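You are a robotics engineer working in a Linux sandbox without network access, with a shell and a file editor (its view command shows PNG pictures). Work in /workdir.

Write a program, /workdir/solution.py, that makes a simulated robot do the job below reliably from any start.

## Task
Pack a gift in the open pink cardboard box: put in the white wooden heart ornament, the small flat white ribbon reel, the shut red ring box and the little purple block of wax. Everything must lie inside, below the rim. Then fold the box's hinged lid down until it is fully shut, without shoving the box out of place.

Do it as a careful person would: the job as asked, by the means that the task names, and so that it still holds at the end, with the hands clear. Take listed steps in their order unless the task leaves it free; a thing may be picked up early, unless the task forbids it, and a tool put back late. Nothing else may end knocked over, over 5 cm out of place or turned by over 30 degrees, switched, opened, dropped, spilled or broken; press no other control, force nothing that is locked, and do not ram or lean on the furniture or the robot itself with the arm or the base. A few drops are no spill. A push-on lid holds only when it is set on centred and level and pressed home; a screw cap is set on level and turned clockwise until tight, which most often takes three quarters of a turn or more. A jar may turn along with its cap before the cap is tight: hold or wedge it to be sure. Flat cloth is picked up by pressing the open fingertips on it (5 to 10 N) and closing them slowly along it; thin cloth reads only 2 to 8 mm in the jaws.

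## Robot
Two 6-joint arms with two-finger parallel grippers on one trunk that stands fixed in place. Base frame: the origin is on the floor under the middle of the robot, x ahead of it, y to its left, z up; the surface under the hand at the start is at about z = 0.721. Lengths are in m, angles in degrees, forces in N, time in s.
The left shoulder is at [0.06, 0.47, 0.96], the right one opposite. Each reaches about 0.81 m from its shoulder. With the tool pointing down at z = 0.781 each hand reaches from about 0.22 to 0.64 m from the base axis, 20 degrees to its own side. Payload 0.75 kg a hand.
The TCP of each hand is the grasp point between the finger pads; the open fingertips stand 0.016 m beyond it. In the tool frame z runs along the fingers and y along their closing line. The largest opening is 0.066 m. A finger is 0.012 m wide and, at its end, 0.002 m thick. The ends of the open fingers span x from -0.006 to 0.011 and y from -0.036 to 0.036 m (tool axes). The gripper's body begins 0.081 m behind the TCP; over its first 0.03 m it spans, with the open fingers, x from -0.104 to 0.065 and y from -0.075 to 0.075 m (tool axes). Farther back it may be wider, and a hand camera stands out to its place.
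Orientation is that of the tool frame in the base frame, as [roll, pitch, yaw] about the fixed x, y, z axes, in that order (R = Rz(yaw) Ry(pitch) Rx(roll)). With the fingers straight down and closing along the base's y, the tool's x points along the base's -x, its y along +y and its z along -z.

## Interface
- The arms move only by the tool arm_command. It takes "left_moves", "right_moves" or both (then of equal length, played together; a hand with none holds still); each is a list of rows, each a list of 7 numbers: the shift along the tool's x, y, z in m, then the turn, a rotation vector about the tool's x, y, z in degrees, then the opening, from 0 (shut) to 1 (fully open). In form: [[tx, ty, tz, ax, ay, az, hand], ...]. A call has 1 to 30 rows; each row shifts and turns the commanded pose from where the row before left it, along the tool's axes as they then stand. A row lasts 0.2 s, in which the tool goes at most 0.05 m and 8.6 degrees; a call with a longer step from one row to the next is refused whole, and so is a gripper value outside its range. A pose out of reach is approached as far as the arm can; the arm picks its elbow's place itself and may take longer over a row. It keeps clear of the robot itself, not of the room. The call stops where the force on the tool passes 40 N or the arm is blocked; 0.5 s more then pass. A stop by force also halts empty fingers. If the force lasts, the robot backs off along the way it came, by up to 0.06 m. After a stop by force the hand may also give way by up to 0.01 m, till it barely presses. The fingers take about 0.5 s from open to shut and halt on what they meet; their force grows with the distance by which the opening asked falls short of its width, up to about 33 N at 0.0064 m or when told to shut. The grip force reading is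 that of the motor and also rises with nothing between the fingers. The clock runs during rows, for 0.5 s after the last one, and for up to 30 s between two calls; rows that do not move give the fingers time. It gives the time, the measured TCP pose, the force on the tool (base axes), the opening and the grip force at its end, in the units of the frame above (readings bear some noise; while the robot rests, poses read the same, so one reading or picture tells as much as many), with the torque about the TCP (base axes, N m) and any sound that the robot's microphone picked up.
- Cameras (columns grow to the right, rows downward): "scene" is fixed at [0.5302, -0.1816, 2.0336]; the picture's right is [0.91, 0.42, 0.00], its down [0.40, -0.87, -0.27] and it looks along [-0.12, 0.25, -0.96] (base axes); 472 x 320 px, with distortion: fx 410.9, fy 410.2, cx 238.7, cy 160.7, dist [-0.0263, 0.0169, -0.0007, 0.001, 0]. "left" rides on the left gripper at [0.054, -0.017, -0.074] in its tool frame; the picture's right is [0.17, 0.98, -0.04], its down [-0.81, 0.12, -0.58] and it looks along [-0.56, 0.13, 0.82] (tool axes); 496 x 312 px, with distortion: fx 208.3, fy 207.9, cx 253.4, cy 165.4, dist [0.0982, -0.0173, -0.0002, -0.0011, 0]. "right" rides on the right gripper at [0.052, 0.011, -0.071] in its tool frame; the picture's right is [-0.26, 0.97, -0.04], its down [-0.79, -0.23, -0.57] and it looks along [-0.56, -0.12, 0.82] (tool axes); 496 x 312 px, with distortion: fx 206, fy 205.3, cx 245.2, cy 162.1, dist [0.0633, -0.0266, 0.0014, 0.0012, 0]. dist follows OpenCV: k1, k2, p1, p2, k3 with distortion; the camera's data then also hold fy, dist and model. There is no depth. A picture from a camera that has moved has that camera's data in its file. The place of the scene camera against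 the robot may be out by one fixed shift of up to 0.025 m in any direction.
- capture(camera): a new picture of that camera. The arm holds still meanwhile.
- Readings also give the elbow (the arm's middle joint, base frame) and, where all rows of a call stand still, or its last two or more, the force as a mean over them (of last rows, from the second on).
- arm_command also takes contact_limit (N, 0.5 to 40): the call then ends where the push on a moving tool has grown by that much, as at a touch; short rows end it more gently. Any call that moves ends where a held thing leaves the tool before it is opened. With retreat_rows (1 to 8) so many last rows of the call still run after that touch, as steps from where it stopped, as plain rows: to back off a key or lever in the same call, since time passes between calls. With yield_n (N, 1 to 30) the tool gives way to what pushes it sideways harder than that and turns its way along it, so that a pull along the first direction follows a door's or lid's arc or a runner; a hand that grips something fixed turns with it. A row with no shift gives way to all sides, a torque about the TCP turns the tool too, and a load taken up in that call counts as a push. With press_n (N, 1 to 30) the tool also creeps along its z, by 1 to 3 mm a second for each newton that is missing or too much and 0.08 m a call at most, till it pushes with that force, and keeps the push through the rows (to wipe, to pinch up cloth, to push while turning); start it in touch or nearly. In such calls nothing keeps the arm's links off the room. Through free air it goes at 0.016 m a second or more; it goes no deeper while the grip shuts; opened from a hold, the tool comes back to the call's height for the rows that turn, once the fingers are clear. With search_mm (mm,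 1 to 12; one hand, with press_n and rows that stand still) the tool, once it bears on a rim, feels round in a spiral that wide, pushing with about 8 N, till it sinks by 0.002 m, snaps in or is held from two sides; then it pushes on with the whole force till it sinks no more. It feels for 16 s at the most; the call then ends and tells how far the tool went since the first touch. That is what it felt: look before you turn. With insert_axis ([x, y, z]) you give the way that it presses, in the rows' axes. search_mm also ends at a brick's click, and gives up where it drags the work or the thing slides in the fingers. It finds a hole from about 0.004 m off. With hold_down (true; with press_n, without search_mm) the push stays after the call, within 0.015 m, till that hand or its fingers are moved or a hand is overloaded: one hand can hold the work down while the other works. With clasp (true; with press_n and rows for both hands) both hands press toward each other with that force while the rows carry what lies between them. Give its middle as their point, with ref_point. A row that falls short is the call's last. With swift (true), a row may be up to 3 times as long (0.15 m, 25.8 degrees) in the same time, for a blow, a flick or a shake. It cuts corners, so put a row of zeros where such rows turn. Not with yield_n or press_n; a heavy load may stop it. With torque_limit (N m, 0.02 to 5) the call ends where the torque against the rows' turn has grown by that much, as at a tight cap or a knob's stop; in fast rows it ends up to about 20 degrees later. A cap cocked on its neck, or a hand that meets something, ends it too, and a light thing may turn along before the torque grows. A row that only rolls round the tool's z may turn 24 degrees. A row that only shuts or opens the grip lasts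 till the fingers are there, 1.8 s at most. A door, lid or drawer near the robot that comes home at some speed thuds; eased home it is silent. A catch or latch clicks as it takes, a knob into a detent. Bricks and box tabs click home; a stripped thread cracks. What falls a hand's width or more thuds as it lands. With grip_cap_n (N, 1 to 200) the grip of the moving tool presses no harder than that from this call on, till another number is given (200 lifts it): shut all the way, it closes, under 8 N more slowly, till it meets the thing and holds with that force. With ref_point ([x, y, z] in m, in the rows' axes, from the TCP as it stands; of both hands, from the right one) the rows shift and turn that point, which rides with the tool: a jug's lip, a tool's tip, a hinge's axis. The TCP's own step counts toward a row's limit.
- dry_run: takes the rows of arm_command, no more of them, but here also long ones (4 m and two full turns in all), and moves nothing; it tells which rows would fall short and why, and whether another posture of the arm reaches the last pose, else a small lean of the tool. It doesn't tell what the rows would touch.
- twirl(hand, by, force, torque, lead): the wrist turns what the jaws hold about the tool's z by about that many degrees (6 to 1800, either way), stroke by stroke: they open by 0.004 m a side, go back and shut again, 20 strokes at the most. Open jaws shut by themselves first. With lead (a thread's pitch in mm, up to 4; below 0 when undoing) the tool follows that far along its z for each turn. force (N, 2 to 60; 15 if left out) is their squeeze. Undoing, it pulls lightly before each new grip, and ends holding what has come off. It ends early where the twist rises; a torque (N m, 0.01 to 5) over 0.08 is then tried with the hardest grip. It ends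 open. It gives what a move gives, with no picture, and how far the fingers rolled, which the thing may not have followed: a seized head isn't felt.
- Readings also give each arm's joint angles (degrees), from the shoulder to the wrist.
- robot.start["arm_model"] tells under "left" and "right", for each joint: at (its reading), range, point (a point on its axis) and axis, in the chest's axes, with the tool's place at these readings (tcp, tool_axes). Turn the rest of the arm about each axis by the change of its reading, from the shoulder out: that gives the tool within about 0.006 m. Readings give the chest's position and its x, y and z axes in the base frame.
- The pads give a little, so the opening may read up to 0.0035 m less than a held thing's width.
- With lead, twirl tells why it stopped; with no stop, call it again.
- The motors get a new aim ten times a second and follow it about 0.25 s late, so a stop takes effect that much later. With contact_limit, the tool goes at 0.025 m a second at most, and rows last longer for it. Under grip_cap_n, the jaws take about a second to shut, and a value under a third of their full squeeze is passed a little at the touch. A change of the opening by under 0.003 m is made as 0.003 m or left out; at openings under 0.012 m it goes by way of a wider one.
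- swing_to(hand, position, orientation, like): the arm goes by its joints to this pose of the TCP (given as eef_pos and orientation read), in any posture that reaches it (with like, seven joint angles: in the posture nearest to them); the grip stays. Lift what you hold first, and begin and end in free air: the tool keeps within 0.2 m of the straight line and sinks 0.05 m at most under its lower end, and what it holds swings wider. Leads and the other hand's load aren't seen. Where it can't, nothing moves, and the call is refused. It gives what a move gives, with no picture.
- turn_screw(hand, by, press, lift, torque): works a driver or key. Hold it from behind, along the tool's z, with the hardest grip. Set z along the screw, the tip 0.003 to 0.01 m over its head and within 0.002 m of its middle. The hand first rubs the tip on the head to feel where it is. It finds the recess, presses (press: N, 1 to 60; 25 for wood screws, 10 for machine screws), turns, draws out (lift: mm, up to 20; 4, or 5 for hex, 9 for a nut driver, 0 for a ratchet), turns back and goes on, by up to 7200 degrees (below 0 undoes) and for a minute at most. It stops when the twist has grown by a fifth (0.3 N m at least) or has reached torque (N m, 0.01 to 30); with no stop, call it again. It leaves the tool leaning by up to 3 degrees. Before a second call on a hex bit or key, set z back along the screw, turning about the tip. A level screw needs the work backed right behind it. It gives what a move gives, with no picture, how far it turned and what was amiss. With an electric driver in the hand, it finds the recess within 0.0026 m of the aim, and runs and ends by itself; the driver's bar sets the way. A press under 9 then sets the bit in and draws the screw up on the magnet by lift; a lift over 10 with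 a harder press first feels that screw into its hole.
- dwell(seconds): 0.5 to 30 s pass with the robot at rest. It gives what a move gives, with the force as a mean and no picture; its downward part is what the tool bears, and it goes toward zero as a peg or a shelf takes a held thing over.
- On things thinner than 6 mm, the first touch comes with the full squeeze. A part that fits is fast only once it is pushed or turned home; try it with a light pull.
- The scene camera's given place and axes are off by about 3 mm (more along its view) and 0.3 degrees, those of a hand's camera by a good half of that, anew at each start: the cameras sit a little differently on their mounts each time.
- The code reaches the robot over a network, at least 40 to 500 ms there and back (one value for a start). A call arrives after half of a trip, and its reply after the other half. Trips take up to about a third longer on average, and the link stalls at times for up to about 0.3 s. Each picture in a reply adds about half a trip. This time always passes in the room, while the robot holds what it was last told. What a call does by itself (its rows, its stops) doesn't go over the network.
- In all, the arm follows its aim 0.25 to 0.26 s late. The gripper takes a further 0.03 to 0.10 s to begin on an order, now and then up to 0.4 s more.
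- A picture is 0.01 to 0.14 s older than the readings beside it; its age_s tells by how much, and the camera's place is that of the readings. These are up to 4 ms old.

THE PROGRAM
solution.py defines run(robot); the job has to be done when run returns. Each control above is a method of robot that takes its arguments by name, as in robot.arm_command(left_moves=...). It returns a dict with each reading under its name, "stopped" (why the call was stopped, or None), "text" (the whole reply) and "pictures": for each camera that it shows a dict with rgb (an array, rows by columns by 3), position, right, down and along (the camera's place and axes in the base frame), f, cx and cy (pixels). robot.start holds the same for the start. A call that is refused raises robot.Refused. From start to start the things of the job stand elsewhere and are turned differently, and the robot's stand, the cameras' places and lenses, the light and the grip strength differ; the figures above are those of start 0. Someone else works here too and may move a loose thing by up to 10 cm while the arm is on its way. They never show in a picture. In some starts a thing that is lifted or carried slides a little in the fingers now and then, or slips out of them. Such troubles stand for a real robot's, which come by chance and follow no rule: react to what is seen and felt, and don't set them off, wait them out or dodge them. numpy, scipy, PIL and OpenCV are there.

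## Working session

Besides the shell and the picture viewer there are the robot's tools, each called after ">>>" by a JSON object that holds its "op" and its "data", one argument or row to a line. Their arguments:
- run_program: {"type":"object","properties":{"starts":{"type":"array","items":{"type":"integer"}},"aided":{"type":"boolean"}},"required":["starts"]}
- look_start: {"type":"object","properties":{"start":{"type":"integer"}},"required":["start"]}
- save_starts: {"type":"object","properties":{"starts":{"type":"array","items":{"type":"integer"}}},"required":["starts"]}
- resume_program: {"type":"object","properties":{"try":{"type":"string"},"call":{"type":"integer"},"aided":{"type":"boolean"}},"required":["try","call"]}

Start 0 reads:
t: 0.0
left_eef_pos: [0.2757, 0.2233, 1.2038]
left_orientation: [179.6, -0.3, -180.0]
left_force: [0.0, 0.5, 0.9]
left_ft_torque: [0.0, 0.01, -0.01]
left_grip_width: 0.0661
left_grasp_force: 0.1
left_joint angles: [48.9, 1.3, 0.0, 59.8, 0.0, 119.4, 48.8]
left_elbow: [0.104, 0.4201, 1.259]
right_eef_pos: [0.3002, -0.4699, 1.1581]
right_orientation: [179.9, -0.4, 179.9]
right_force: [0.1, -0.1, -0.2]
right_ft_torque: [0.04, 0.02, -0.01]
right_grip_width: 0.0661
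right_grasp_force: 0.1
right_joint angles: [-0.1, -19.3, 0.0, 90.9, 0.1, 108.9, 0.0]
right_elbow: [0.0168, -0.4701, 1.263]
chest position: [0.0001, 0.0, 0.9598]
chest axes: [[1.0, 0.0, 0.0], [0.0, 1.0, 0.0], [0.0, 0.0, 1.0]]
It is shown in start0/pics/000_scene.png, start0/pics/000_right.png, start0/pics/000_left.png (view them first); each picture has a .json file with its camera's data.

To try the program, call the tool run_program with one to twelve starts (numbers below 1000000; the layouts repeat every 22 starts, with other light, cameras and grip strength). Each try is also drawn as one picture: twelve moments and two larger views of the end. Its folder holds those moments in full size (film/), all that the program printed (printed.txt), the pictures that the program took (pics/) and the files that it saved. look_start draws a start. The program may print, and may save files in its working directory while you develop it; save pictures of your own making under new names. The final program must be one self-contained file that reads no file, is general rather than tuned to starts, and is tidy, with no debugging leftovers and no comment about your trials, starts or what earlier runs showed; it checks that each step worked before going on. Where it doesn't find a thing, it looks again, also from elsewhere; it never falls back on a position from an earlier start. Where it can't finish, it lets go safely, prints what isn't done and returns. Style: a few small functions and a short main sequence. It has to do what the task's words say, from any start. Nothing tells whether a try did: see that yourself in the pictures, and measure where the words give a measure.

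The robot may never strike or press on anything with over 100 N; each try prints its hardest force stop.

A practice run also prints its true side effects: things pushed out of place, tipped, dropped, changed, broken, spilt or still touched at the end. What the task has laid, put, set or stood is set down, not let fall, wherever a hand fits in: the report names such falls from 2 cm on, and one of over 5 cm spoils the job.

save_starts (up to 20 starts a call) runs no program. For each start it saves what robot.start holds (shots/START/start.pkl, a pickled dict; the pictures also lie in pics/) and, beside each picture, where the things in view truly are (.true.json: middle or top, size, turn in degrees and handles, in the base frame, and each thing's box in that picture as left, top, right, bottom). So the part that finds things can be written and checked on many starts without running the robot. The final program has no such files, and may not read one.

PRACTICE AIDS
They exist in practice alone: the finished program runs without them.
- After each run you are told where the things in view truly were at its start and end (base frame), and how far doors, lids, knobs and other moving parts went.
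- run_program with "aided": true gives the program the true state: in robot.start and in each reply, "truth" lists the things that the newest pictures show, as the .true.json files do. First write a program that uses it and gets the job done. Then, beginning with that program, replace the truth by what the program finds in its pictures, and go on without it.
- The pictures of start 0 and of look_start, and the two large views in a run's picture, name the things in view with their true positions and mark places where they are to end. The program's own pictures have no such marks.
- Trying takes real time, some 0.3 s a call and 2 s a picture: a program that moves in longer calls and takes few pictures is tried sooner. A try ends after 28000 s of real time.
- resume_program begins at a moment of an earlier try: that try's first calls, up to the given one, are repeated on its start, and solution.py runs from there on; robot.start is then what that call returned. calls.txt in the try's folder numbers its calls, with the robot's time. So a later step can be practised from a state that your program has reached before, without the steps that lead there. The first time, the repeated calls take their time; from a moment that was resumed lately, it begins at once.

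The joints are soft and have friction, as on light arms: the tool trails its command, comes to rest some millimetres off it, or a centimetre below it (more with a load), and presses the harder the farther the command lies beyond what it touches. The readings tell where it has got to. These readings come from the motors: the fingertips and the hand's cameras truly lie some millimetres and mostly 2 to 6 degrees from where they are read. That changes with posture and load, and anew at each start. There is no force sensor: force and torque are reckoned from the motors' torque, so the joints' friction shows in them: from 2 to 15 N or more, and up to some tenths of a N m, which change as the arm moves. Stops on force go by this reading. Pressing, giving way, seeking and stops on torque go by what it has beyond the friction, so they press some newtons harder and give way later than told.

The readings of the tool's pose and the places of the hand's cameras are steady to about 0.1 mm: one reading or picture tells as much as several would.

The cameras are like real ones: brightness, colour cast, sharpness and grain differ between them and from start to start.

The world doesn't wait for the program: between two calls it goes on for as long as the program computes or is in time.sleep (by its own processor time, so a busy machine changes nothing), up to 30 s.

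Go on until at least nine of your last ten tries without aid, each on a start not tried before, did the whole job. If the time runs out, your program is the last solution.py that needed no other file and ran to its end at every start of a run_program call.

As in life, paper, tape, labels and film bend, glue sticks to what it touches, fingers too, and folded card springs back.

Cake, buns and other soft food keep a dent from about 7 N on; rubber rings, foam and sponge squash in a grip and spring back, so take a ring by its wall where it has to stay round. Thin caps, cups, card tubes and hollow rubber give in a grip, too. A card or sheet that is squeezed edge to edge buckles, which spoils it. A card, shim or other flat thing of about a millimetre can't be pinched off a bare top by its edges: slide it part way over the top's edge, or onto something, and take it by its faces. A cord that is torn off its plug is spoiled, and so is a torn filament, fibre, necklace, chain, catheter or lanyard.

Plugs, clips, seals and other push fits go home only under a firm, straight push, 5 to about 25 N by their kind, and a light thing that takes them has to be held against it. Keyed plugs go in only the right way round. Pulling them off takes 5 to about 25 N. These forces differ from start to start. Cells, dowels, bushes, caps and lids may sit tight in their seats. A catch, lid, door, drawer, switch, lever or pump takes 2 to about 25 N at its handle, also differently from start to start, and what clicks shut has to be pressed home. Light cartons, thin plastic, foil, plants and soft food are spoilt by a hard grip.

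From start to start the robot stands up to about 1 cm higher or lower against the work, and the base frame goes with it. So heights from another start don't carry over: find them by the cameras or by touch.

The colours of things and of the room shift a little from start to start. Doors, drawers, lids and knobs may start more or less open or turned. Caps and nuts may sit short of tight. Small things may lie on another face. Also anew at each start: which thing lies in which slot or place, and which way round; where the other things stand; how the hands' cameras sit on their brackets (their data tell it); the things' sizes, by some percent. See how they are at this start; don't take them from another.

```bash
cd /workdir; ls -laR . | head -50; cat start0/pics/*.json; nproc; free -g; python3 -c "import cv2, scipy, numpy; print(cv2.__version__, scipy.__version__, numpy.__version__)"
```

```text
.:
total 16
drwxr-xr-x  4 agent agent 4096 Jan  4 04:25 .
drwxr-xr-x 22 root  root  4096 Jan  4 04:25 ..
drwxr-xr-x  2 agent agent 4096 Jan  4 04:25 pics
drwxr-xr-x  3 agent agent 4096 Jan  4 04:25 start0

./pics:
total 8
drwxr-xr-x 2 agent agent 4096 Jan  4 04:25 .
drwxr-xr-x 4 agent agent 4096 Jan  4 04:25 ..

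./start0:
total 12
drwxr-xr-x 3 agent agent 4096 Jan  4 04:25 .
drwxr-xr-x 4 agent agent 4096 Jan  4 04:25 ..
drwxr-xr-x 2 agent agent 4096 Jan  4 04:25 pics

./start0/pics:
total 680
drwxr-xr-x 2 agent agent   4096 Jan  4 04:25 .
drwxr-xr-x 3 agent agent   4096 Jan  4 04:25 ..
-rw-r--r-- 1 agent agent    277 Jan  1  1970 000_left.json
-rw-r--r-- 1 agent agent 213740 Jan  1  1970 000_left.png
-rw-r--r-- 1 agent agent    275 Jan  1  1970 000_right.json
-rw-r--r-- 1 agent agent 200229 Jan  1  1970 000_right.png
-rw-r--r-- 1 agent agent    276 Jan  1  1970 000_scene.json
-rw-r--r-- 1 agent agent 255309 Jan  1  1970 000_scene.png
{"position": [0.2216, 0.2056, 1.2773], "right": [-0.1726, 0.9838, 0.0488], "down": [0.8121, 0.114, 0.5723], "along": [0.5575, 0.1384, -0.8186], "f": 208.3, "cx": 253.4, "cy": 165.4, "fy": 207.9, "dist": [0.0982, -0.0173, -0.0002, -0.0011, 0], "model": "radial", "age_s": 0.024}{"position": [0.2478, -0.4599, 1.2293], "right": [0.2596, 0.965, 0.0398], "down": [0.7896, -0.2357, 0.5666], "along": [0.556, -0.1157, -0.823], "f": 206.0, "cx": 245.2, "cy": 162.1, "fy": 205.3, "dist": [0.0633, -0.0266, 0.0014, 0.0012, 0], "model": "radial", "age_s": 0.049}{"position": [0.5302, -0.1816, 2.0336], "right": [0.9082, 0.4186, 0.0], "down": [0.4025, -0.8732, -0.2749], "along": [-0.1151, 0.2496, -0.9615], "f": 410.9, "cx": 238.7, "cy": 160.7, "fy": 410.2, "dist": [-0.0263, 0.0169, -0.0007, 0.001, 0], "model": "radial", "age_s": 0.038}2
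               total        used        free      shared  buff/cache   available
Mem:               3           0           3           0           0           3
Swap:              0           0           0
4.12.0 1.16.1 2.3.5
```

View /workdir/start0/pics/000_scene.png

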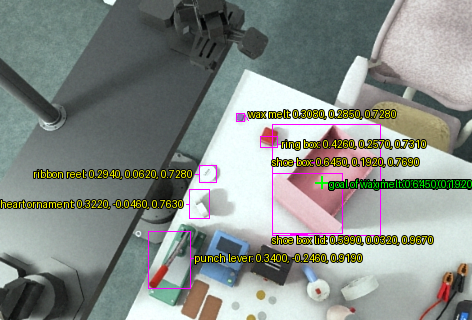

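View /workdir/start0/pics/000_left.png

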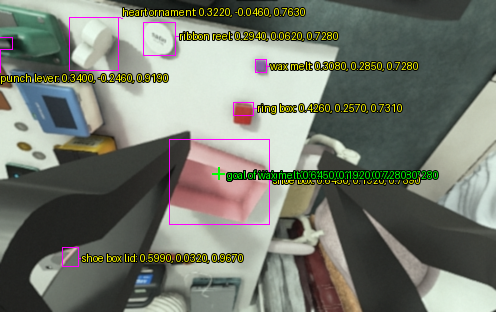

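View /workdir/start0/pics/000_right.png

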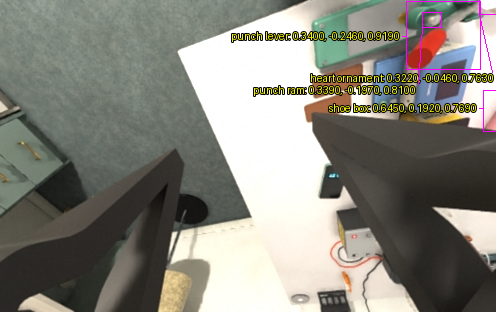

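>>> {"op": "save_starts", "data": {
  "starts": [0,1,2,3,4,5,6,7,8,9,10,11,12,13,14,15,16,17,18,19]
}}

```text
shots/0: start.pkl, pics/000_scene.true.json, pics/000_right.true.json, pics/000_left.true.json
shots/1: start.pkl, pics/000_scene.true.json, pics/000_right.true.json, pics/000_left.true.json
shots/2: start.pkl, pics/000_scene.true.json, pics/000_right.true.json, pics/000_left.true.json
shots/3: start.pkl, pics/000_scene.true.json, pics/000_right.true.json, pics/000_left.true.json
shots/4: start.pkl, pics/000_scene.true.json, pics/000_right.true.json, pics/000_left.true.json
shots/5: start.pkl, pics/000_scene.true.json, pics/000_right.true.json, pics/000_left.true.json
shots/6: start.pkl, pics/000_scene.true.json, pics/000_right.true.json, pics/000_left.true.json
shots/7: start.pkl, pics/000_scene.true.json, pics/000_right.true.json, pics/000_left.true.json
shots/8: start.pkl, pics/000_scene.true.json, pics/000_right.true.json, pics/000_left.true.json
shots/9: start.pkl, pics/000_scene.true.json, pics/000_right.true.json, pics/000_left.true.json
shots/10: start.pkl, pics/000_scene.true.json, pics/000_right.true.json, pics/000_left.true.json
shots/11: start.pkl, pics/000_scene.true.json, pics/000_right.true.json, pics/000_left.true.json
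shots/12: start.pkl, pics/000_scene.true.json, pics/000_right.true.json, pics/000_left.true.json
shots/13: start.pkl, pics/000_scene.true.json, pics/000_right.true.json, pics/000_left.true.json
shots/14: start.pkl, pics/000_scene.true.json, pics/000_right.true.json, pics/000_left.true.json
shots/15: start.pkl, pics/000_scene.true.json, pics/000_right.true.json, pics/000_left.true.json
shots/16: start.pkl, pics/000_scene.true.json, pics/000_right.true.json, pics/000_left.true.json
shots/17: start.pkl, pics/000_scene.true.json, pics/000_right.true.json, pics/000_left.true.json
shots/18: start.pkl, pics/000_scene.true.json, pics/000_right.true.json, pics/000_left.true.json
shots/19: start.pkl, pics/000_scene.true.json, pics/000_right.true.json, pics/000_left.true.json
```

>>> {"op": "save_starts", "data": {
  "starts": [20,21,22,23,24,25,26,27,28,29,30,31,32,33,34,35,36,37,38,39]
}}

```text
shots/20: start.pkl, pics/000_scene.true.json, pics/000_right.true.json, pics/000_left.true.json
shots/21: start.pkl, pics/000_scene.true.json, pics/000_right.true.json, pics/000_left.true.json
shots/22: start.pkl, pics/000_scene.true.json, pics/000_right.true.json, pics/000_left.true.json
shots/23: start.pkl, pics/000_scene.true.json, pics/000_right.true.json, pics/000_left.true.json
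shots/24: start.pkl, pics/000_scene.true.json, pics/000_right.true.json, pics/000_left.true.json
shots/25: start.pkl, pics/000_scene.true.json, pics/000_right.true.json, pics/000_left.true.json
shots/26: start.pkl, pics/000_scene.true.json, pics/000_right.true.json, pics/000_left.true.json
shots/27: start.pkl, pics/000_scene.true.json, pics/000_right.true.json, pics/000_left.true.json
shots/28: start.pkl, pics/000_scene.true.json, pics/000_right.true.json, pics/000_left.true.json
shots/29: start.pkl, pics/000_scene.true.json, pics/000_right.true.json, pics/000_left.true.json
shots/30: start.pkl, pics/000_scene.true.json, pics/000_right.true.json, pics/000_left.true.json
shots/31: start.pkl, pics/000_scene.true.json, pics/000_right.true.json, pics/000_left.true.json
shots/32: start.pkl, pics/000_scene.true.json, pics/000_right.true.json, pics/000_left.true.json
shots/33: start.pkl, pics/000_scene.true.json, pics/000_right.true.json, pics/000_left.true.json
shots/34: start.pkl, pics/000_scene.true.json, pics/000_right.true.json, pics/000_left.true.json
shots/35: start.pkl, pics/000_scene.true.json, pics/000_right.true.json, pics/000_left.true.json
shots/36: start.pkl, pics/000_scene.true.json, pics/000_right.true.json, pics/000_left.true.json
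shots/37: start.pkl, pics/000_scene.true.json, pics/000_right.true.json, pics/000_left.true.json
shots/38: start.pkl, pics/000_scene.true.json, pics/000_right.true.json, pics/000_left.true.json
shots/39: start.pkl, pics/000_scene.true.json, pics/000_right.true.json, pics/000_left.true.json
```

```bash
cd /workdir; ls shots/0 shots/0/pics; cat shots/0/pics/000_scene.true.json; echo; cat shots/0/pics/000_left.true.json; python3 -c "
import pickle
d=pickle.load(open('shots/0/start.pkl','rb'))
for k,v in d.items():
    if k=='pictures':
        for c,p in v.items(): print(c,{a:(b.shape if hasattr(b,'shape') and b.ndim>1 else b) for a,b in p.items()})
    else: print(k,v)
"
```

```text
shots/0:
pics
start.pkl

shots/0/pics:
000_left.json
000_left.png
000_left.true.json
000_right.json
000_right.png
000_right.true.json
000_scene.json
000_scene.png
000_scene.true.json
{"time_s": 0.0, "things": [{"name": "heart ornament", "centre": [0.322, -0.046, 0.763], "size": [0.094, 0.022, 0.083], "yaw": -33.0, "tilt": 0, "foot_top_z": [0.721, 0.804], "box": [189, 189, 209, 218]}, {"name": "shoe box", "centre": [0.645, 0.192, 0.769], "size": [0.18, 0.29, 0.095], "yaw": 164.0, "tilt": 0, "foot_top_z": [0.721, 0.816], "box": [272, 124, 380, 235]}, {"name": "ribbon reel", "centre": [0.294, 0.062, 0.728], "size": [0.056, 0.056, 0.014], "yaw": 72.0, "tilt": 0, "foot_top_z": [0.721, 0.735], "box": [199, 165, 216, 182]}, {"name": "ring box", "centre": [0.426, 0.257, 0.731], "size": [0.048, 0.048, 0.02], "yaw": 92.0, "tilt": 0, "foot_top_z": [0.721, 0.741], "box": [260, 136, 277, 147]}, {"name": "wax melt", "centre": [0.308, 0.285, 0.728], "size": [0.024, 0.024, 0.014], "yaw": -173.0, "tilt": 0, "foot_top_z": [0.721, 0.735], "box": [236, 113, 244, 121]}, {"name": "shoe box lid", "centre": [0.599,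 0.032, 0.967], "handles": [[0.593, 0.01, 1.104]], "moves": "turns", "axis": [0.96, -0.27, 0.0], "pivot": [0.605, 0.053, 0.817], "now": 98.0, "shut_open": [0.0, 105.0], "box": [272, 173, 342, 233]}, {"name": "punch lever", "centre": [0.34, -0.246, 0.919], "handles": [[0.341, -0.274, 0.948]], "moves": "turns", "axis": [1.0, 0.03, 0.0], "pivot": [0.337, -0.147, 0.83], "now": -0.0, "shut_open": [0.0, 35.0], "box": [148, 231, 190, 288]}, {"name": "punch ram", "centre": [0.339, -0.197, 0.81], "moves": "slides", "axis": [0.0, 0.0, -1.0], "now": -0.0, "shut_open": [0.0, 0.016]}]}
{"time_s": 0.0, "things": [{"name": "heart ornament", "centre": [0.322, -0.046, 0.763], "size": [0.094, 0.022, 0.083], "yaw": -33.0, "tilt": 0, "foot_top_z": [0.721, 0.804], "box": [69, 17, 118, 70]}, {"name": "shoe box", "centre": [0.645, 0.192, 0.769], "size": [0.18, 0.29, 0.095], "yaw": 164.0, "tilt": 0, "foot_top_z": [0.721, 0.816], "box": [169, 139, 269, 224]}, {"name": "ribbon reel", "centre": [0.294, 0.062, 0.728], "size": [0.056, 0.056, 0.014], "yaw": 72.0, "tilt": 0, "foot_top_z": [0.721, 0.735], "box": [143, 22, 175, 55]}, {"name": "ring box", "centre": [0.426, 0.257, 0.731], "size": [0.048, 0.048, 0.02], "yaw": 92.0, "tilt": 0, "foot_top_z": [0.721, 0.741], "box": [233, 102, 253, 115]}, {"name": "wax melt", "centre": [0.308, 0.285, 0.728], "size": [0.024, 0.024, 0.014], "yaw": -173.0, "tilt": 0, "foot_top_z": [0.721, 0.735], "box": [255, 59, 266, 72]}, {"name": "shoe box lid", "centre": [0.599, 0.032, 0.967], "handles": [[0.593, 0.01, 1.104]], "moves": "turns", "axis": [0.96, -0.27, 0.0], "pivot": [0.605, 0.053, 0.817], "now": 98.0, "shut_open": [0.0, 105.0], "box": [62, 247, 78, 266]}, {"name": "punch lever", "centre": [0.34, -0.246, 0.919], "handles": [[0.341, -0.274, 0.948]], "moves": "turns",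 "axis": [1.0, 0.03, 0.0], "pivot": [0.337, -0.147, 0.83], "now": -0.0, "shut_open": [0.0, 35.0], "box": [-28, 37, 12, 49]}, {"name": "punch ram", "centre": [0.339, -0.197, 0.81], "moves": "slides", "axis": [0.0, 0.0, -1.0], "now": -0.0, "shut_open": [0.0, 0.016]}]}stopped None
text t: 0.0
left_eef_pos: [0.2757, 0.2233, 1.2038]
left_orientation: [179.6, -0.3, -180.0]
left_force: [0.0, 0.5, 0.9]
left_ft_torque: [0.0, 0.01, -0.01]
left_grip_width: 0.0661
left_grasp_force: 0.1
left_joint angles: [48.9, 1.3, 0.0, 59.8, 0.0, 119.4, 48.8]
left_elbow: [0.104, 0.4201, 1.259]
right_eef_pos: [0.3002, -0.4699, 1.1581]
right_orientation: [179.9, -0.4, 179.9]
right_force: [0.1, -0.1, -0.2]
right_ft_torque: [0.04, 0.02, -0.01]
right_grip_width: 0.0661
right_grasp_force: 0.1
right_joint angles: [-0.1, -19.3, 0.0, 90.9, 0.1, 108.9, 0.0]
right_elbow: [0.0168, -0.4701, 1.263]
chest position: [0.0001, 0.0, 0.9598]
chest axes: [[1.0, 0.0, 0.0], [0.0, 1.0, 0.0], [0.0, 0.0, 1.0]]
t 0.0
left_eef_pos [0.2757, 0.2233, 1.2038]
left_orientation [179.6, -0.3, -180.0]
left_force [0.0, 0.5, 0.9]
left_ft_torque [0.0, 0.01, -0.01]
left_grip_width 0.0661
left_grasp_force 0.1
left_joint angles [48.9, 1.3, 0.0, 59.8, 0.0, 119.4, 48.8]
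left_elbow [0.104, 0.4201, 1.259]
right_eef_pos [0.3002, -0.4699, 1.1581]
right_orientation [179.9, -0.4, 179.9]
right_force [0.1, -0.1, -0.2]
right_ft_torque [0.04, 0.02, -0.01]
right_grip_width 0.0661
right_grasp_force 0.1
right_joint angles [-0.1, -19.3, 0.0, 90.9, 0.1, 108.9, 0.0]
right_elbow [0.0168, -0.4701, 1.263]
chest position [0.0001, 0.0, 0.9598]
chest axes [[1.0, 0.0, 0.0], [0.0, 1.0, 0.0], [0.0, 0.0, 1.0]]
scene {'position': array([ 0.5302, -0.1816,  2.0336]), 'right': array([0.9082, 0.4186, 0.    ]), 'down': array([ 0.4025, -0.8732, -0.2749]), 'along': array([-0.1151,  0.2496, -0.9615]), 'f': 410.9, 'cx': 238.7, 'cy': 160.7, 'fy': 410.2, 'dist': array([-0.0263,  0.0169, -0.0007,  0.001 ,  0.    ]), 'model': 'radial', 'age_s': 0.038, 'rgb': (320, 472, 3)}
right {'position': array([ 0.2478, -0.4599,  1.2293]), 'right': array([0.2596, 0.965 , 0.0398]), 'down': array([ 0.7896, -0.2357,  0.5666]), 'along': array([ 0.556 , -0.1157, -0.823 ]), 'f': 206.0, 'cx': 245.2, 'cy': 162.1, 'fy': 205.3, 'dist': array([ 0.0633, -0.0266,  0.0014,  0.0012,  0.    ]), 'model': 'radial', 'age_s': 0.049, 'rgb': (312, 496, 3)}
left {'position': array([0.2216, 0.2056, 1.2773]), 'right': array([-0.1726,  0.9838,  0.0488]), 'down': array([0.8121, 0.114 , 0.5723]), 'along': array([ 0.5575,  0.1384, -0.8186]), 'f': 208.3, 'cx': 253.4, 'cy': 165.4, 'fy': 207.9, 'dist': array([ 0.0982, -0.0173, -0.0002, -0.0011,  0.    ]), 'model': 'radial', 'age_s': 0.024, 'rgb': (312, 496, 3)}
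arm_model {'left': {'at': [48.85, 1.35, 0.0, 59.77, -0.03, 119.41, 48.77], 'range': [[-175.0, 175.0], [-104.0, 70.0], [0.0, 0.0], [2.0, 178.0], [-175.0, 175.0], [-105.0, 126.0], [-175.0, 175.0]], 'point': [[0.06, 0.47, -0.048], [0.06, 0.47, 0.0], [0.06, 0.47, 0.0], [0.1038, 0.4199, 0.2985], [0.219, 0.288, 0.3951], [0.2767, 0.2221, 0.4434], [0.2761, 0.2228, 0.3387]], 'axis': [[0.0, 0.0, -1.0], [0.753, 0.658, 0.0], [0.0, 0.0, 0.0], [0.753, 0.658, 0.0], [-0.5762, 0.6594, -0.483], [0.7529, 0.6582, 0.0005], [0.0058, -0.0073, 1.0]], 'slides': [False, False, False, False, False, False, False], 'tcp': [0.2756, 0.2235, 0.2437], 'tool_axes': [[-1.0, 0.0004, 0.005], [0.0005, 1.0, 0.0073], [-0.005, 0.0073, -1.0]]}, 'right': {'at': [-0.08, -19.31, 0.0, 90.86, 0.12, 108.87, 0.04], 'range': [[-175.0, 175.0], [-104.0, 70.0], [0.0, 0.0], [2.0, 178.0], [-175.0, 175.0], [-105.0, 126.0], [-175.0, 175.0]], 'point': [[0.06, -0.47, -0.0481], [0.06, -0.47, 0.0], [0.06, -0.47, 0.0], [0.017, -0.4699, 0.3028], [0.2067, -0.4702, 0.3661], [0.3016, -0.4703, 0.3977], [0.3008, -0.4701, 0.293]], 'axis': [[0.0, 0.0, 1.0], [0.0014, 1.0, 0.0], [0.0, 0.0, 0.0], [0.0014, 1.0, 0.0], [0.9486, -0.0013, 0.3164], [0.0008, 1.0, 0.0019], [-0.0074, 0.0019, -1.0]], 'slides': [False, False, False, False, False, False, False], 'tcp': [0.3002, -0.47, 0.198], 'tool_axes': [[-1.0, 0.0023, 0.0066], [0.0023, 1.0, 0.0019], [-0.0066, 0.0019, -1.0]]}}
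```

```bash
cd /workdir; mkdir -p tools view; cat > tools/summ.py <<'E'
import json,pickle,sys
import numpy as np
for s in range(40):
    d=pickle.load(open(f'shots/{s}/start.pkl','rb'))
    th={}
    for c in ['scene','left','right']:
        for t in json.load(open(f'shots/{s}/pics/000_{c}.true.json'))['things']:
            th.setdefault(t['name'],t)
    print('==',s,'L',d['left_eef_pos'],d['left_orientation'],'R',d['right_eef_pos'],'cam',d['pictures']['scene']['position'],d['pictures']['scene']['rgb'].shape,d['pictures']['scene']['f'])
    for n,t in th.items():
        if 'size' in t: print('   ',n,t['centre'],t['size'],t['yaw'],t['tilt'],t['foot_top_z'])
        elif 'lid' in n: print('   ',n,t['centre'],t['handles'],t['axis'],t['pivot'],t['now'],t['shut_open'])
        else: print('   ',n,t['centre'])
E
python3 tools/summ.py | head -220
```

```text
== 0 L [0.2757, 0.2233, 1.2038] [179.6, -0.3, -180.0] R [0.3002, -0.4699, 1.1581] cam [ 0.5302 -0.1816  2.0336] (320, 472, 3) 410.9
    heart ornament [0.322, -0.046, 0.763] [0.094, 0.022, 0.083] -33.0 0 [0.721, 0.804]
    shoe box [0.645, 0.192, 0.769] [0.18, 0.29, 0.095] 164.0 0 [0.721, 0.816]
    ribbon reel [0.294, 0.062, 0.728] [0.056, 0.056, 0.014] 72.0 0 [0.721, 0.735]
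    ring box [0.426, 0.257, 0.731] [0.048, 0.048, 0.02] 92.0 0 [0.721, 0.741]
    wax melt [0.308, 0.285, 0.728] [0.024, 0.024, 0.014] -173.0 0 [0.721, 0.735]
    shoe box lid [0.599, 0.032, 0.967] [[0.593, 0.01, 1.104]] [0.96, -0.27, 0.0] [0.605, 0.053, 0.817] 98.0 [0.0, 105.0]
    punch lever [0.34, -0.246, 0.919]
    punch ram [0.339, -0.197, 0.81]
== 1 L [0.2536, 0.1416, 1.2009] [179.4, -0.4, 180.0] R [0.2998, -0.4699, 1.1572] cam [ 0.3419 -0.3663  1.8796] (320, 472, 3) 427.6
    heart ornament [0.675, -0.159, 0.761] [0.094, 0.022, 0.083] -116.0 0 [0.72, 0.802]
    shoe box [0.651, 0.133, 0.767] [0.18, 0.29, 0.095] 152.0 0 [0.72, 0.815]
    ribbon reel [0.609, -0.132, 0.727] [0.056, 0.056, 0.014] 39.0 0 [0.72, 0.734]
    ring box [0.472, -0.031, 0.73] [0.048, 0.048, 0.02] -174.0 0 [0.72, 0.74]
    wax melt [0.433, 0.155, 0.727] [0.024, 0.024, 0.014] -154.0 0 [0.72, 0.734]
    shoe box lid [0.564, -0.031, 0.962] [[0.546, -0.065, 1.094]] [0.88, -0.47, 0.0] [0.583, 0.005, 0.815] 105.0 [0.0, 105.0]
== 2 L [0.3002, 0.4701, 1.1575] [-180.0, -0.5, -179.8] R [0.3003, -0.4703, 1.1576] cam [0.0612 0.0359 1.9457] (320, 472, 3) 427.6
    heart ornament [0.637, -0.179, 0.767] [0.094, 0.022, 0.083] -173.0 0 [0.725, 0.808]
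    shoe box [0.578, 0.15, 0.773] [0.18, 0.29, 0.095] 160.0 0 [0.725, 0.82]
    ribbon reel [0.529, -0.142, 0.732] [0.056, 0.056, 0.014] 165.0 0 [0.725, 0.739]
    ring box [0.461, -0.027, 0.735] [0.048, 0.048, 0.02] -93.0 0 [0.725, 0.745]
    wax melt [0.407, 0.019, 0.732] [0.024, 0.024, 0.014] 145.0 0 [0.725, 0.739]
    shoe box lid [0.516, -0.025, 0.967] [[0.503, -0.061, 1.1]] [0.94, -0.33, 0.0] [0.529, 0.013, 0.821] 105.0 [0.0, 105.0]
== 3 L [0.3005, 0.4704, 1.1893] [179.9, -0.5, 179.9] R [0.2545, -0.1407, 1.1933] cam [0.7043 0.2148 1.9092] (320, 472, 3) 337.9
    heart ornament [0.304, -0.205, 0.754] [0.094, 0.022, 0.083] -34.0 0 [0.712, 0.795]
    shoe box [0.566, 0.026, 0.76] [0.18, 0.29, 0.095] -140.0 0 [0.712, 0.807]
    ribbon reel [0.284, -0.124, 0.719] [0.056, 0.056, 0.014] -13.0 0 [0.712, 0.726]
    ring box [0.306, 0.006, 0.722] [0.048, 0.048, 0.02] 65.0 0 [0.712, 0.732]
    wax melt [0.29, 0.141, 0.719] [0.024, 0.024, 0.014] -40.0 0 [0.712, 0.726]
    shoe box lid [0.685, -0.116, 0.955] [[0.71, -0.146, 1.087]] [0.76, 0.65, 0.0] [0.659, -0.085, 0.808] 105.0 [0.0, 105.0]
    punch lever [0.326, -0.447, 0.91]
== 4 L [0.2838, 0.3075, 1.198] [179.8, -0.4, -180.0] R [0.3004, -0.4702, 1.1571] cam [0.4275 0.3799 1.9876] (320, 472, 3) 419.2
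    heart ornament [0.548, 0.078, 0.757] [0.094, 0.022, 0.083] -125.0 0 [0.716, 0.798]
    shoe box [0.448, 0.37, 0.763] [0.18, 0.29, 0.095] -81.0 0 [0.716, 0.811]
    ribbon reel [0.404, 0.036, 0.723] [0.056, 0.056, 0.014] 15.0 0 [0.716, 0.73]
    ring box [0.338, 0.092, 0.726] [0.048, 0.048, 0.02] -55.0 0 [0.716, 0.736]
    wax melt [0.246, 0.199, 0.723] [0.024, 0.024, 0.014] 41.0 0 [0.716, 0.73]
    shoe box lid [0.631, 0.398, 0.958] [[0.67, 0.404, 1.09]] [-0.15, 0.99, 0.0] [0.592, 0.392, 0.811] 105.0 [0.0, 105.0]
== 5 L [0.3009, 0.4701, 1.1961] [-179.9, -0.4, -180.0] R [0.2515, -0.145, 1.198] cam [0.0968 0.2174 1.8598] (320, 472, 3) 405.2
    heart ornament [0.363, -0.282, 0.759] [0.094, 0.022, 0.083] 25.0 0 [0.717, 0.8]
    shoe box [0.513, 0.028, 0.765] [0.18, 0.29, 0.095] -16.0 0 [0.717, 0.812]
    ribbon reel [0.44, -0.176, 0.724] [0.056, 0.056, 0.014] 29.0 0 [0.717, 0.731]
    ring box [0.306, -0.105, 0.727] [0.048, 0.048, 0.02] -155.0 0 [0.717, 0.737]
    wax melt [0.353, 0.059, 0.724] [0.024, 0.024, 0.014] 158.0 0 [0.717, 0.731]
    shoe box lid [0.56, 0.195, 0.962] [[0.567, 0.223, 1.097]] [-0.96, 0.27, 0.0] [0.552, 0.168, 0.813] 100.5 [0.0, 105.0]
    punch lever [0.304, -0.492, 0.915]
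== 6 L [0.3, 0.4704, 1.1572] [-180.0, -0.6, 179.9] R [0.3004, -0.4706, 1.1578] cam [0.2724 0.198  1.9603] (320, 472, 3) 427.6
    heart ornament [0.696, -0.197, 0.768] [0.094, 0.022, 0.083] -151.0 0 [0.727, 0.81]
    shoe box [0.606, 0.147, 0.774] [0.18, 0.29, 0.095] 164.0 0 [0.727, 0.822]
    ribbon reel [0.41, 0.03, 0.734] [0.056, 0.056, 0.014] 61.0 0 [0.727, 0.741]
    ring box [0.434, -0.058, 0.737] [0.048, 0.048, 0.02] 177.0 0 [0.727, 0.747]
    wax melt [0.592, -0.168, 0.734] [0.024, 0.024, 0.014] 46.0 0 [0.727, 0.741]
    shoe box lid [0.56, -0.013, 0.973] [[0.554, -0.034, 1.109]] [0.96, -0.28, 0.0] [0.566, 0.008, 0.822] 97.7 [0.0, 105.0]
== 7 L [0.3003, 0.4704, 1.1575] [180.0, -0.5, 179.9] R [0.2562, -0.1371, 1.2029] cam [0.6245 0.0773 1.8793] (320, 472, 3) 425.6
    heart ornament [0.469, -0.269, 0.764] [0.094, 0.022, 0.083] -156.0 0 [0.722, 0.805]
    shoe box [0.559, -0.014, 0.77] [0.18, 0.29, 0.095] -33.0 0 [0.722, 0.817]
    ribbon reel [0.35, 0.086, 0.729] [0.056, 0.056, 0.014] 158.0 0 [0.722, 0.736]
    ring box [0.35, -0.028, 0.732] [0.048, 0.048, 0.02] -40.0 0 [0.722, 0.742]
    wax melt [0.305, -0.119, 0.729] [0.024, 0.024, 0.014] -84.0 0 [0.722, 0.736]
    shoe box lid [0.659, 0.142, 0.965] [[0.68, 0.175, 1.097]] [-0.84, 0.54, 0.0] [0.637, 0.108, 0.818] 105.0 [0.0, 105.0]
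    punch lever [0.305, -0.464, 0.92]
== 8 L [0.3001, 0.47, 1.1575] [179.9, -0.4, -179.9] R [0.2998, -0.4706, 1.1579] cam [-0.0691  0.1605  2.2126] (320, 472, 3) 436.2
    heart ornament [0.432, -0.192, 0.766] [0.094, 0.022, 0.083] -16.0 0 [0.725, 0.808]
    shoe box [0.536, -0.042, 0.773] [0.18, 0.29, 0.095] 60.0 0 [0.725, 0.82]
    ribbon reel [0.356, -0.101, 0.732] [0.056, 0.056, 0.014] 167.0 0 [0.725, 0.739]
    ring box [0.427, 0.174, 0.735] [0.048, 0.048, 0.02] -22.0 0 [0.725, 0.745]
    wax melt [0.313, 0.181, 0.732] [0.024, 0.024, 0.014] 85.0 0 [0.725, 0.739]
    shoe box lid [0.388, 0.042, 0.971] [[0.367, 0.054, 1.107]] [-0.49, -0.87, 0.0] [0.41, 0.03, 0.821] 99.0 [0.0, 105.0]
    punch lever [0.318, -0.399, 0.923]
    punch ram [0.318, -0.351, 0.813]
    leather punch press [0.318, -0.388, 0.786] [0.09, 0.235, 0.121] 0.0 0 [0.725, 0.846]
    label printer lid [0.444, -0.291, 0.795] [[0.443, -0.334, 0.793]] [-1.0, 0.01, 0.0] [0.444, -0.249, 0.788] -0.0 [0.0, 105.0]
    leather tab [0.407, -0.461, 0.727] [0.05, 0.11, 0.003] 0.0 0 [0.725, 0.728]
== 9 L [0.3033, 0.2889, 1.2021] [179.6, -0.5, -180.0] R [0.3003, -0.4708, 1.1583] cam [ 0.0106 -0.1319  1.9951] (320, 472, 3) 304.4
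    heart ornament [0.466, -0.068, 0.762] [0.094, 0.022, 0.083] -173.0 0 [0.72, 0.803]
    shoe box [0.643, 0.187, 0.768] [0.18, 0.29, 0.095] -31.0 0 [0.72, 0.815]
    ribbon reel [0.304, 0.055, 0.727] [0.056, 0.056, 0.014] 147.0 0 [0.72, 0.734]
    wax melt [0.312, 0.265, 0.727] [0.024, 0.024, 0.014] -37.0 0 [0.72, 0.734]
    shoe box lid [0.732, 0.338, 0.965] [[0.748, 0.364, 1.1]] [-0.86, 0.51, 0.0] [0.717, 0.312, 0.816] 101.4 [0.0, 105.0]
    punch lever [0.326, -0.272, 0.918]
== 10 L [0.3, 0.4694, 1.1577] [179.9, -0.4, -179.9] R [0.2638, -0.2377, 1.2056] cam [ 0.752  -0.1252  2.2318] (320, 472, 3) 419.2
    heart ornament [0.296, -0.324, 0.765] [0.094, 0.022, 0.083] 180.0 0 [0.724, 0.807]
    shoe box [0.592, -0.135, 0.772] [0.18, 0.29, 0.095] 25.0 0 [0.724, 0.819]
    ribbon reel [0.293, -0.162, 0.731] [0.056, 0.056, 0.014] 118.0 0 [0.724, 0.738]
    ring box [0.262, -0.024, 0.734] [0.048, 0.048, 0.02] 141.0 0 [0.724, 0.744]
    wax melt [0.319, 0.124, 0.731] [0.024, 0.024, 0.014] 134.0 0 [0.724, 0.738]
    shoe box lid [0.52, 0.022, 0.969] [[0.509, 0.046, 1.105]] [-0.91, -0.41, 0.0] [0.531, -0.003, 0.82] 99.9 [0.0, 105.0]
    punch lever [0.268, -0.512, 0.922]
== 11 L [0.3002, 0.4695, 1.1578] [180.0, -0.5, -179.9] R [0.3001, -0.4705, 1.1576] cam [0.1152 0.1562 1.9084] (320, 472, 3) 415.1
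    heart ornament [0.639, -0.206, 0.768] [0.094, 0.022, 0.083] -41.0 0 [0.727, 0.81]
    shoe box [0.624, 0.09, 0.774] [0.18, 0.29, 0.095] 160.0 0 [0.727, 0.822]
    ribbon reel [0.413, 0.056, 0.734] [0.056, 0.056, 0.014] 47.0 0 [0.727, 0.741]
    ring box [0.448, -0.078, 0.737] [0.048, 0.048, 0.02] 116.0 0 [0.727, 0.747]
    wax melt [0.577, -0.227, 0.734] [0.024, 0.024, 0.014] -178.0 0 [0.727, 0.741]
    shoe box lid [0.561, -0.077, 0.971] [[0.55, -0.108, 1.105]] [0.94, -0.35, 0.0] [0.573, -0.046, 0.822] 102.4 [0.0, 105.0]
== 12 L [0.3036, 0.1836, 1.2032] [179.5, -0.4, 180.0] R [0.3003, -0.47, 1.1578] cam [ 0.639  -0.0439  1.9594] (320, 472, 3) 355.8
    heart ornament [0.353, -0.048, 0.763] [0.094, 0.022, 0.083] 62.0 0 [0.722, 0.805]
    shoe box [0.597, 0.075, 0.769] [0.18, 0.29, 0.095] 156.0 0 [0.722, 0.817]
    ribbon reel [0.363, 0.095, 0.729] [0.056, 0.056, 0.014] -2.0 0 [0.722, 0.736]
    ring box [0.339, 0.185, 0.732] [0.048, 0.048, 0.02] 44.0 0 [0.722, 0.742]
    wax melt [0.367, 0.263, 0.729] [0.024, 0.024, 0.014] -85.0 0 [0.722, 0.736]
    shoe box lid [0.523, -0.095, 0.964] [[0.508, -0.13, 1.097]] [0.92, -0.4, 0.0] [0.539, -0.058, 0.817] 105.0 [0.0, 105.0]
    punch lever [0.335, -0.273, 0.919]
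    punch ram [0.34, -0.225, 0.81]
== 13 L [0.2997, 0.4706, 1.1575] [-180.0, -0.5, 179.9] R [0.2534, -0.142, 1.2054] cam [0.5678 0.2285 1.9122] (320, 472, 3) 372.0
    heart ornament [0.269, -0.24, 0.766] [0.094, 0.022, 0.083] 57.0 0 [0.725, 0.808]
    shoe box [0.59, -0.104, 0.773] [0.18, 0.29, 0.095] 42.0 0 [0.725, 0.82]
    ribbon reel [0.359, 0.031, 0.732] [0.056, 0.056, 0.014] 157.0 0 [0.725, 0.739]
    ring box [0.322, -0.141, 0.735] [0.048, 0.048, 0.02] -134.0 0 [0.725, 0.745]
    wax melt [0.307, -0.042, 0.732] [0.024, 0.024, 0.014] -103.0 0 [0.725, 0.739]
    shoe box lid [0.465, 0.033, 0.967] [[0.439, 0.061, 1.1]] [-0.74, -0.67, 0.0] [0.492, 0.003, 0.821] 105.0 [0.0, 105.0]
    punch lever [0.305, -0.475, 0.923]
== 14 L [0.3045, 0.1821, 1.2031] [179.5, -0.4, 180.0] R [0.3004, -0.4701, 1.1572] cam [ 0.4493 -0.0981  1.9671] (320, 472, 3) 423.4
    heart ornament [0.403, -0.208, 0.763] [0.094, 0.022, 0.083] -142.0 0 [0.722, 0.805]
    shoe box [0.445, 0.147, 0.77] [0.18, 0.29, 0.095] -163.0 0 [0.722, 0.817]
    ribbon reel [0.335, -0.058, 0.729] [0.056, 0.056, 0.014] -149.0 0 [0.722, 0.736]
    ring box [0.29, 0.052, 0.732] [0.048, 0.048, 0.02] 159.0 0 [0.722, 0.742]
    wax melt [0.267, 0.142, 0.729] [0.024, 0.024, 0.014] 56.0 0 [0.722, 0.736]
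    shoe box lid [0.498, -0.031, 0.964] [[0.51, -0.068, 1.097]] [0.96, 0.29, 0.0] [0.487, 0.008, 0.818] 105.0 [0.0, 105.0]
    punch lever [0.359, -0.391, 0.92]
    punch ram [0.355, -0.342, 0.81]
    leather punch press [0.358, -0.38, 0.783] [0.09, 0.235, 0.121] 5.0 0 [0.722, 0.843]
    label printer lid [0.475, -0.272, 0.792] [[0.478, -0.314, 0.79]] [-1.0, -0.09, 0.0] [0.471, -0.229, 0.785] -0.0 [0.0, 105.0]
== 15 L [0.2999, 0.4696, 1.1886] [180.0, -0.5, 180.0] R [0.3044, -0.1828, 1.1931] cam [0.4529 0.372  1.8516] (320, 472, 3) 423.4
    heart ornament [0.424, -0.272, 0.753] [0.094, 0.022, 0.083] -171.0 0 [0.712, 0.795]
    shoe box [0.61, -0.064, 0.76] [0.18, 0.29, 0.095] 18.0 0 [0.712, 0.807]
    ribbon reel [0.373, -0.183, 0.719] [0.056, 0.056, 0.014] -101.0 0 [0.712, 0.726]
    ring box [0.364, -0.09, 0.722] [0.048, 0.048, 0.02] 63.0 0 [0.712, 0.732]
    wax melt [0.357, 0.058, 0.719] [0.024, 0.024, 0.014] -178.0 0 [0.712, 0.726]
    shoe box lid [0.554, 0.105, 0.956] [[0.544, 0.135, 1.09]] [-0.95, -0.31, 0.0] [0.564, 0.073, 0.808] 102.2 [0.0, 105.0]
    punch lever [0.349, -0.501, 0.91]
== 16 L [0.3006, 0.4696, 1.1954] [179.9, -0.5, 180.0] R [0.2529, -0.1422, 1.1981] cam [0.6437 0.055  1.9044] (320, 472, 3) 336.7
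    heart ornament [0.639, -0.25, 0.758] [0.094, 0.022, 0.083] -106.0 0 [0.717, 0.8]
    shoe box [0.531, 0.068, 0.765] [0.18, 0.29, 0.095] -44.0 0 [0.717, 0.812]
    ribbon reel [0.617, -0.102, 0.724] [0.056, 0.056, 0.014] -141.0 0 [0.717, 0.731]
    ring box [0.441, -0.133, 0.727] [0.048, 0.048, 0.02] -73.0 0 [0.717, 0.737]
    wax melt [0.372, -0.044, 0.724] [0.024, 0.024, 0.014] -70.0 0 [0.717, 0.731]
    shoe box lid [0.66, 0.201, 0.959] [[0.687, 0.229, 1.092]] [-0.72, 0.7, 0.0] [0.632, 0.172, 0.813] 105.0 [0.0, 105.0]
== 17 L [0.2998, 0.4696, 1.158] [179.9, -0.4, -179.9] R [0.2491, -0.1496, 1.2035] cam [0.1152 0.1936 1.8849] (320, 472, 3) 419.2
    heart ornament [0.28, -0.248, 0.764] [0.094, 0.022, 0.083] -68.0 0 [0.722, 0.805]
    shoe box [0.535, -0.014, 0.77] [0.18, 0.29, 0.095] -25.0 0 [0.722, 0.817]
    ribbon reel [0.303, -0.124, 0.729] [0.056, 0.056, 0.014] 83.0 0 [0.722, 0.736]
    ring box [0.356, -0.043, 0.732] [0.048, 0.048, 0.02] 41.0 0 [0.722, 0.742]
    wax melt [0.317, 0.147, 0.729] [0.024, 0.024, 0.014] 97.0 0 [0.722, 0.736]
    shoe box lid [0.613, 0.154, 0.964] [[0.629, 0.19, 1.097]] [-0.91, 0.42, 0.0] [0.596, 0.118, 0.818] 105.0 [0.0, 105.0]
== 18 L [0.2494, 0.1492, 1.1959] [179.3, -0.3, 180.0] R [0.2998, -0.47, 1.1575] cam [ 0.5794 -0.1189  1.9423] (320, 472, 3) 419.2
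    heart ornament [0.377, -0.095, 0.756] [0.094, 0.022, 0.083] -40.0 0 [0.715, 0.797]
    shoe box [0.615, 0.099, 0.762] [0.18, 0.29, 0.095] 180.0 0 [0.715, 0.81]
    ribbon reel [0.333, 0.159, 0.722] [0.056, 0.056, 0.014] 64.0 0 [0.715, 0.729]
    ring box [0.344, 0.25, 0.725] [0.048, 0.048, 0.02] 145.0 0 [0.715, 0.735]
    wax melt [0.466, 0.254, 0.722] [0.024, 0.024, 0.014] 136.0 0 [0.715, 0.729]
    shoe box lid [0.615, -0.078, 0.959] [[0.615, -0.109, 1.093]] [1.0, 0.0, 0.0] [0.615, -0.046, 0.81] 101.9 [0.0, 105.0]
    punch lever [0.362, -0.325, 0.912]
    punch ram [0.361, -0.277, 0.803]
== 19 L [0.3002, 0.4698, 1.1568] [180.0, -0.6, -179.9] R [0.3005, -0.4696, 1.1575] cam [ 0.5896 -0.2998  1.8799] (320, 472, 3) 362.7
    heart ornament [0.313, -0.206, 0.766] [0.094, 0.022, 0.083] 82.0 0 [0.724, 0.807]
    shoe box [0.583, -0.049, 0.772] [0.18, 0.29, 0.095] 4.0 0 [0.724, 0.819]
    ribbon reel [0.328, -0.037, 0.731] [0.056, 0.056, 0.014] -72.0 0 [0.724, 0.738]
    ring box [0.313, 0.078, 0.734] [0.048, 0.048, 0.02] -17.0 0 [0.724, 0.744]
    wax melt [0.366, -0.097, 0.731] [0.024, 0.024, 0.014] 90.0 0 [0.724, 0.738]
    shoe box lid [0.569, 0.125, 0.969] [[0.567, 0.153, 1.104]] [-1.0, -0.08, 0.0] [0.571, 0.096, 0.82] 100.6 [0.0, 105.0]
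    punch lever [0.317, -0.438, 0.922]
    punch ram [0.319, -0.39, 0.812]
    label printer lid [0.447, -0.358, 0.794] [[0.446, -0.4, 0.792]] [-1.0, 0.02, 0.0] [0.448, -0.315, 0.787] -0.0 [0.0, 105.0]
    leather punch press [0.317, -0.427, 0.785] [0.09, 0.235, 0.121] -3.0 0 [0.724, 0.845]
    label printer [0.447, -0.384, 0.755] [0.11, 0.138, 0.062] -1.0 0 [0.724, 0.786]
== 20 L [0.3006, 0.4702, 1.1949] [-180.0, -0.3, 180.0] R [0.2988, -0.1913, 1.1973] cam [0.6191 0.0764 1.92  ] (320, 472, 3) 409.6
    heart ornament [0.328, -0.323, 0.758] [0.094, 0.022, 0.083] 64.0 0 [0.716, 0.799]
    shoe box [0.572, 0.026, 0.764] [0.18, 0.29, 0.095] -19.0 0 [0.716, 0.811]
    ribbon reel [0.344, -0.2, 0.723] [0.056, 0.056, 0.014] 17.0 0 [0.716, 0.73]
    ring box [0.336, 0.091, 0.726] [0.048, 0.048, 0.02] -21.0 0 [0.716, 0.736]
    wax melt [0.321, -0.052, 0.723] [0.024, 0.024, 0.014] 52.0 0 [0.716, 0.73]
    shoe box lid [0.626, 0.183, 0.963] [[0.633, 0.203, 1.099]] [-0.95, 0.32, 0.0] [0.619, 0.163, 0.812] 97.5 [0.0, 105.0]
    punch lever [0.399, -0.516, 0.914]
== 21 L [0.2996, 0.4704, 1.1574] [-180.0, -0.5, 179.9] R [0.302, -0.1872, 1.2005] cam [0.5272 0.232  1.8636] (320, 472, 3) 385.5
    heart ornament [0.388, -0.209, 0.76] [0.094, 0.022, 0.083] 98.0 0 [0.719, 0.801]
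    shoe box [0.517, -0.033, 0.766] [0.18, 0.29, 0.095] 16.0 0 [0.719, 0.814]
    ribbon reel [0.331, 0.071, 0.726] [0.056, 0.056, 0.014] -47.0 0 [0.719, 0.733]
    ring box [0.291, -0.131, 0.729] [0.048, 0.048, 0.02] 86.0 0 [0.719, 0.739]
    wax melt [0.301, -0.036, 0.726] [0.024, 0.024, 0.014] 67.0 0 [0.719, 0.733]
    shoe box lid [0.466, 0.145, 0.961] [[0.455, 0.183, 1.093]] [-0.96, -0.28, 0.0] [0.477, 0.107, 0.814] 105.0 [0.0, 105.0]
    punch lever [0.3, -0.437, 0.916]
    punch ram [0.302, -0.388, 0.807]
== 22 L [0.2784, 0.2203, 1.2039] [179.6, -0.3, -180.0] R [0.3001, -0.4699, 1.1581] cam [ 0.5701 -0.3485  1.9936] (320, 472, 3) 415.1
    heart ornament [0.322, -0.046, 0.763] [0.094, 0.022, 0.083] -33.0 0 [0.721, 0.804]
    shoe box [0.645, 0.192, 0.769] [0.18, 0.29, 0.095] 164.0 0 [0.721, 0.816]
    ribbon reel [0.294, 0.062, 0.728] [0.056, 0.056, 0.014] 72.0 0 [0.721, 0.735]
    ring box [0.426, 0.257, 0.731] [0.048, 0.048, 0.02] 92.0 0 [0.721, 0.741]
    wax melt [0.308, 0.285, 0.728] [0.024, 0.024, 0.014] -173.0 0 [0.721, 0.735]
    shoe box lid [0.599, 0.032, 0.967] [[0.593, 0.01, 1.104]] [0.96, -0.27, 0.0] [0.605, 0.053, 0.817] 98.0 [0.0, 105.0]
    punch lever [0.34, -0.246, 0.919]
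    punch ram [0.339, -0.197, 0.81]
== 23 L [0.3004, 0.4705, 1.1572] [-179.9, -0.5, -180.0] R [0.2999, -0.4695, 1.157] cam [ 0.5223 -0.0871  1.9607] (320, 472, 3) 415.1
    heart ornament [0.675, -0.159, 0.761] [0.094, 0.022, 0.083] -116.0 0 [0.72, 0.802]
    shoe box [0.651, 0.133, 0.767] [0.18, 0.29, 0.095] 152.0 0 [0.72, 0.815]
    ribbon reel [0.609, -0.132, 0.727] [0.056, 0.056, 0.014] 39.0 0 [0.72, 0.734]
    ring box [0.472, -0.031, 0.73] [0.048, 0.048, 0.02] -174.0 0 [0.72, 0.74]
    wax melt [0.433, 0.155, 0.727] [0.024, 0.024, 0.014] -154.0 0 [0.72, 0.734]
    shoe box lid [0.564, -0.031, 0.962] [[0.546, -0.065, 1.094]] [0.88, -0.47, 0.0] [0.583, 0.005, 0.815] 105.0 [0.0, 105.0]
== 24 L [0.3003, 0.47, 1.1575] [180.0, -0.5, -179.7] R [0.3002, -0.4703, 1.1578] cam [0.0051 0.1464 1.9188] (320, 472, 3) 415.1
    heart ornament [0.637, -0.179, 0.767] [0.094, 0.022, 0.083] -173.0 0 [0.725, 0.808]
    shoe box [0.578, 0.15, 0.773] [0.18, 0.29, 0.095] 160.0 0 [0.725, 0.82]
    ribbon reel [0.529, -0.142, 0.732] [0.056, 0.056, 0.014] 165.0 0 [0.725, 0.739]
    ring box [0.461, -0.027, 0.735] [0.048, 0.048, 0.02] -93.0 0 [0.725, 0.745]
    wax melt [0.407, 0.019, 0.732] [0.024, 0.024, 0.014] 145.0 0 [0.725, 0.739]
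    shoe box lid [0.516, -0.025, 0.967] [[0.503, -0.061, 1.1]] [0.94, -0.33, 0.0] [0.529, 0.013, 0.821] 105.0 [0.0, 105.0]
== 25 L [0.3006, 0.4703, 1.1574] [179.9, -0.5, 179.9] R [0.3005, -0.47, 1.1574] cam [ 0.6227 -0.0044  1.9194] (320, 472, 3) 314.7
    heart ornament [0.304, -0.205, 0.754] [0.094, 0.022, 0.083] -34.0 0 [0.712, 0.795]
    shoe box [0.566, 0.026, 0.76] [0.18, 0.29, 0.095] -140.0 0 [0.712, 0.807]
    ribbon reel [0.284, -0.124, 0.719] [0.056, 0.056, 0.014] -13.0 0 [0.712, 0.726]
    ring box [0.306, 0.006, 0.722] [0.048, 0.048, 0.02] 65.0 0 [0.712, 0.732]
    wax melt [0.29, 0.141, 0.719] [0.024, 0.024, 0.014] -40.0 0 [0.712, 0.726]
    shoe box lid [0.685, -0.116, 0.955] [[0.71, -0.146, 1.087]] [0.76, 0.65, 0.0] [0.659, -0.085, 0.808] 105.0 [0.0, 105.0]
    punch lever [0.326, -0.447, 0.91]
    punch ram [0.327, -0.399, 0.801]
    leather punch press [0.327, -0.436, 0.773] [0.09, 0.235, 0.121] 0.0 0 [0.712, 0.833]
    label printer lid [0.452, -0.339, 0.782] [[0.452, -0.381, 0.78]] [-1.0, 0.0, 0.0] [0.452, -0.296, 0.775] -0.0 [0.0, 105.0]
== 26 L [0.2527, 0.3686, 1.1982] [179.9, -0.4, 180.0] R [0.3002, -0.4699, 1.1572] cam [ 0.6718 -0.0609  1.9787] (320, 472, 3) 298.6
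    heart ornament [0.548, 0.078, 0.757] [0.094, 0.022, 0.083] -125.0 0 [0.716, 0.798]
    shoe box [0.448, 0.37, 0.763] [0.18, 0.29, 0.095] -81.0 0 [0.716, 0.811]
```

```bash
cd /workdir; cat > tools/mont.py <<'E'
import pickle,sys,cv2,numpy as np
cam=sys.argv[1]; out=sys.argv[2]; cols=int(sys.argv[3]); sc=float(sys.argv[4]); ss=[int(a) for a in sys.argv[5:]]
ims=[]
for s in ss:
    d=pickle.load(open(f'shots/{s}/start.pkl','rb'))
    im=d['pictures'][cam]['rgb'][:,:,::-1].copy()
    im=cv2.resize(im,None,fx=sc,fy=sc,interpolation=cv2.INTER_CUBIC)
    cv2.putText(im,str(s),(5,20),0,0.7,(0,255,255),2)
    ims.append(im)
H=max(i.shape[0] for i in ims);W=max(i.shape[1] for i in ims)
rows=(len(ims)+cols-1)//cols
M=np.zeros((rows*H,cols*W,3),np.uint8)
for k,i in enumerate(ims):
    M[k//cols*H:k//cols*H+i.shape[0],k%cols*W:k%cols*W+i.shape[1]]=i
cv2.imwrite(out,M)
E
python3 tools/mont.py scene view/a.png 4 1 0 1 2 3 4 5 6 7 8 9 10 11; python3 tools/mont.py scene view/b.png 4 1 12 13 14 15 16 17 18 19 20 21 22 23
```

```text
(no output)
```

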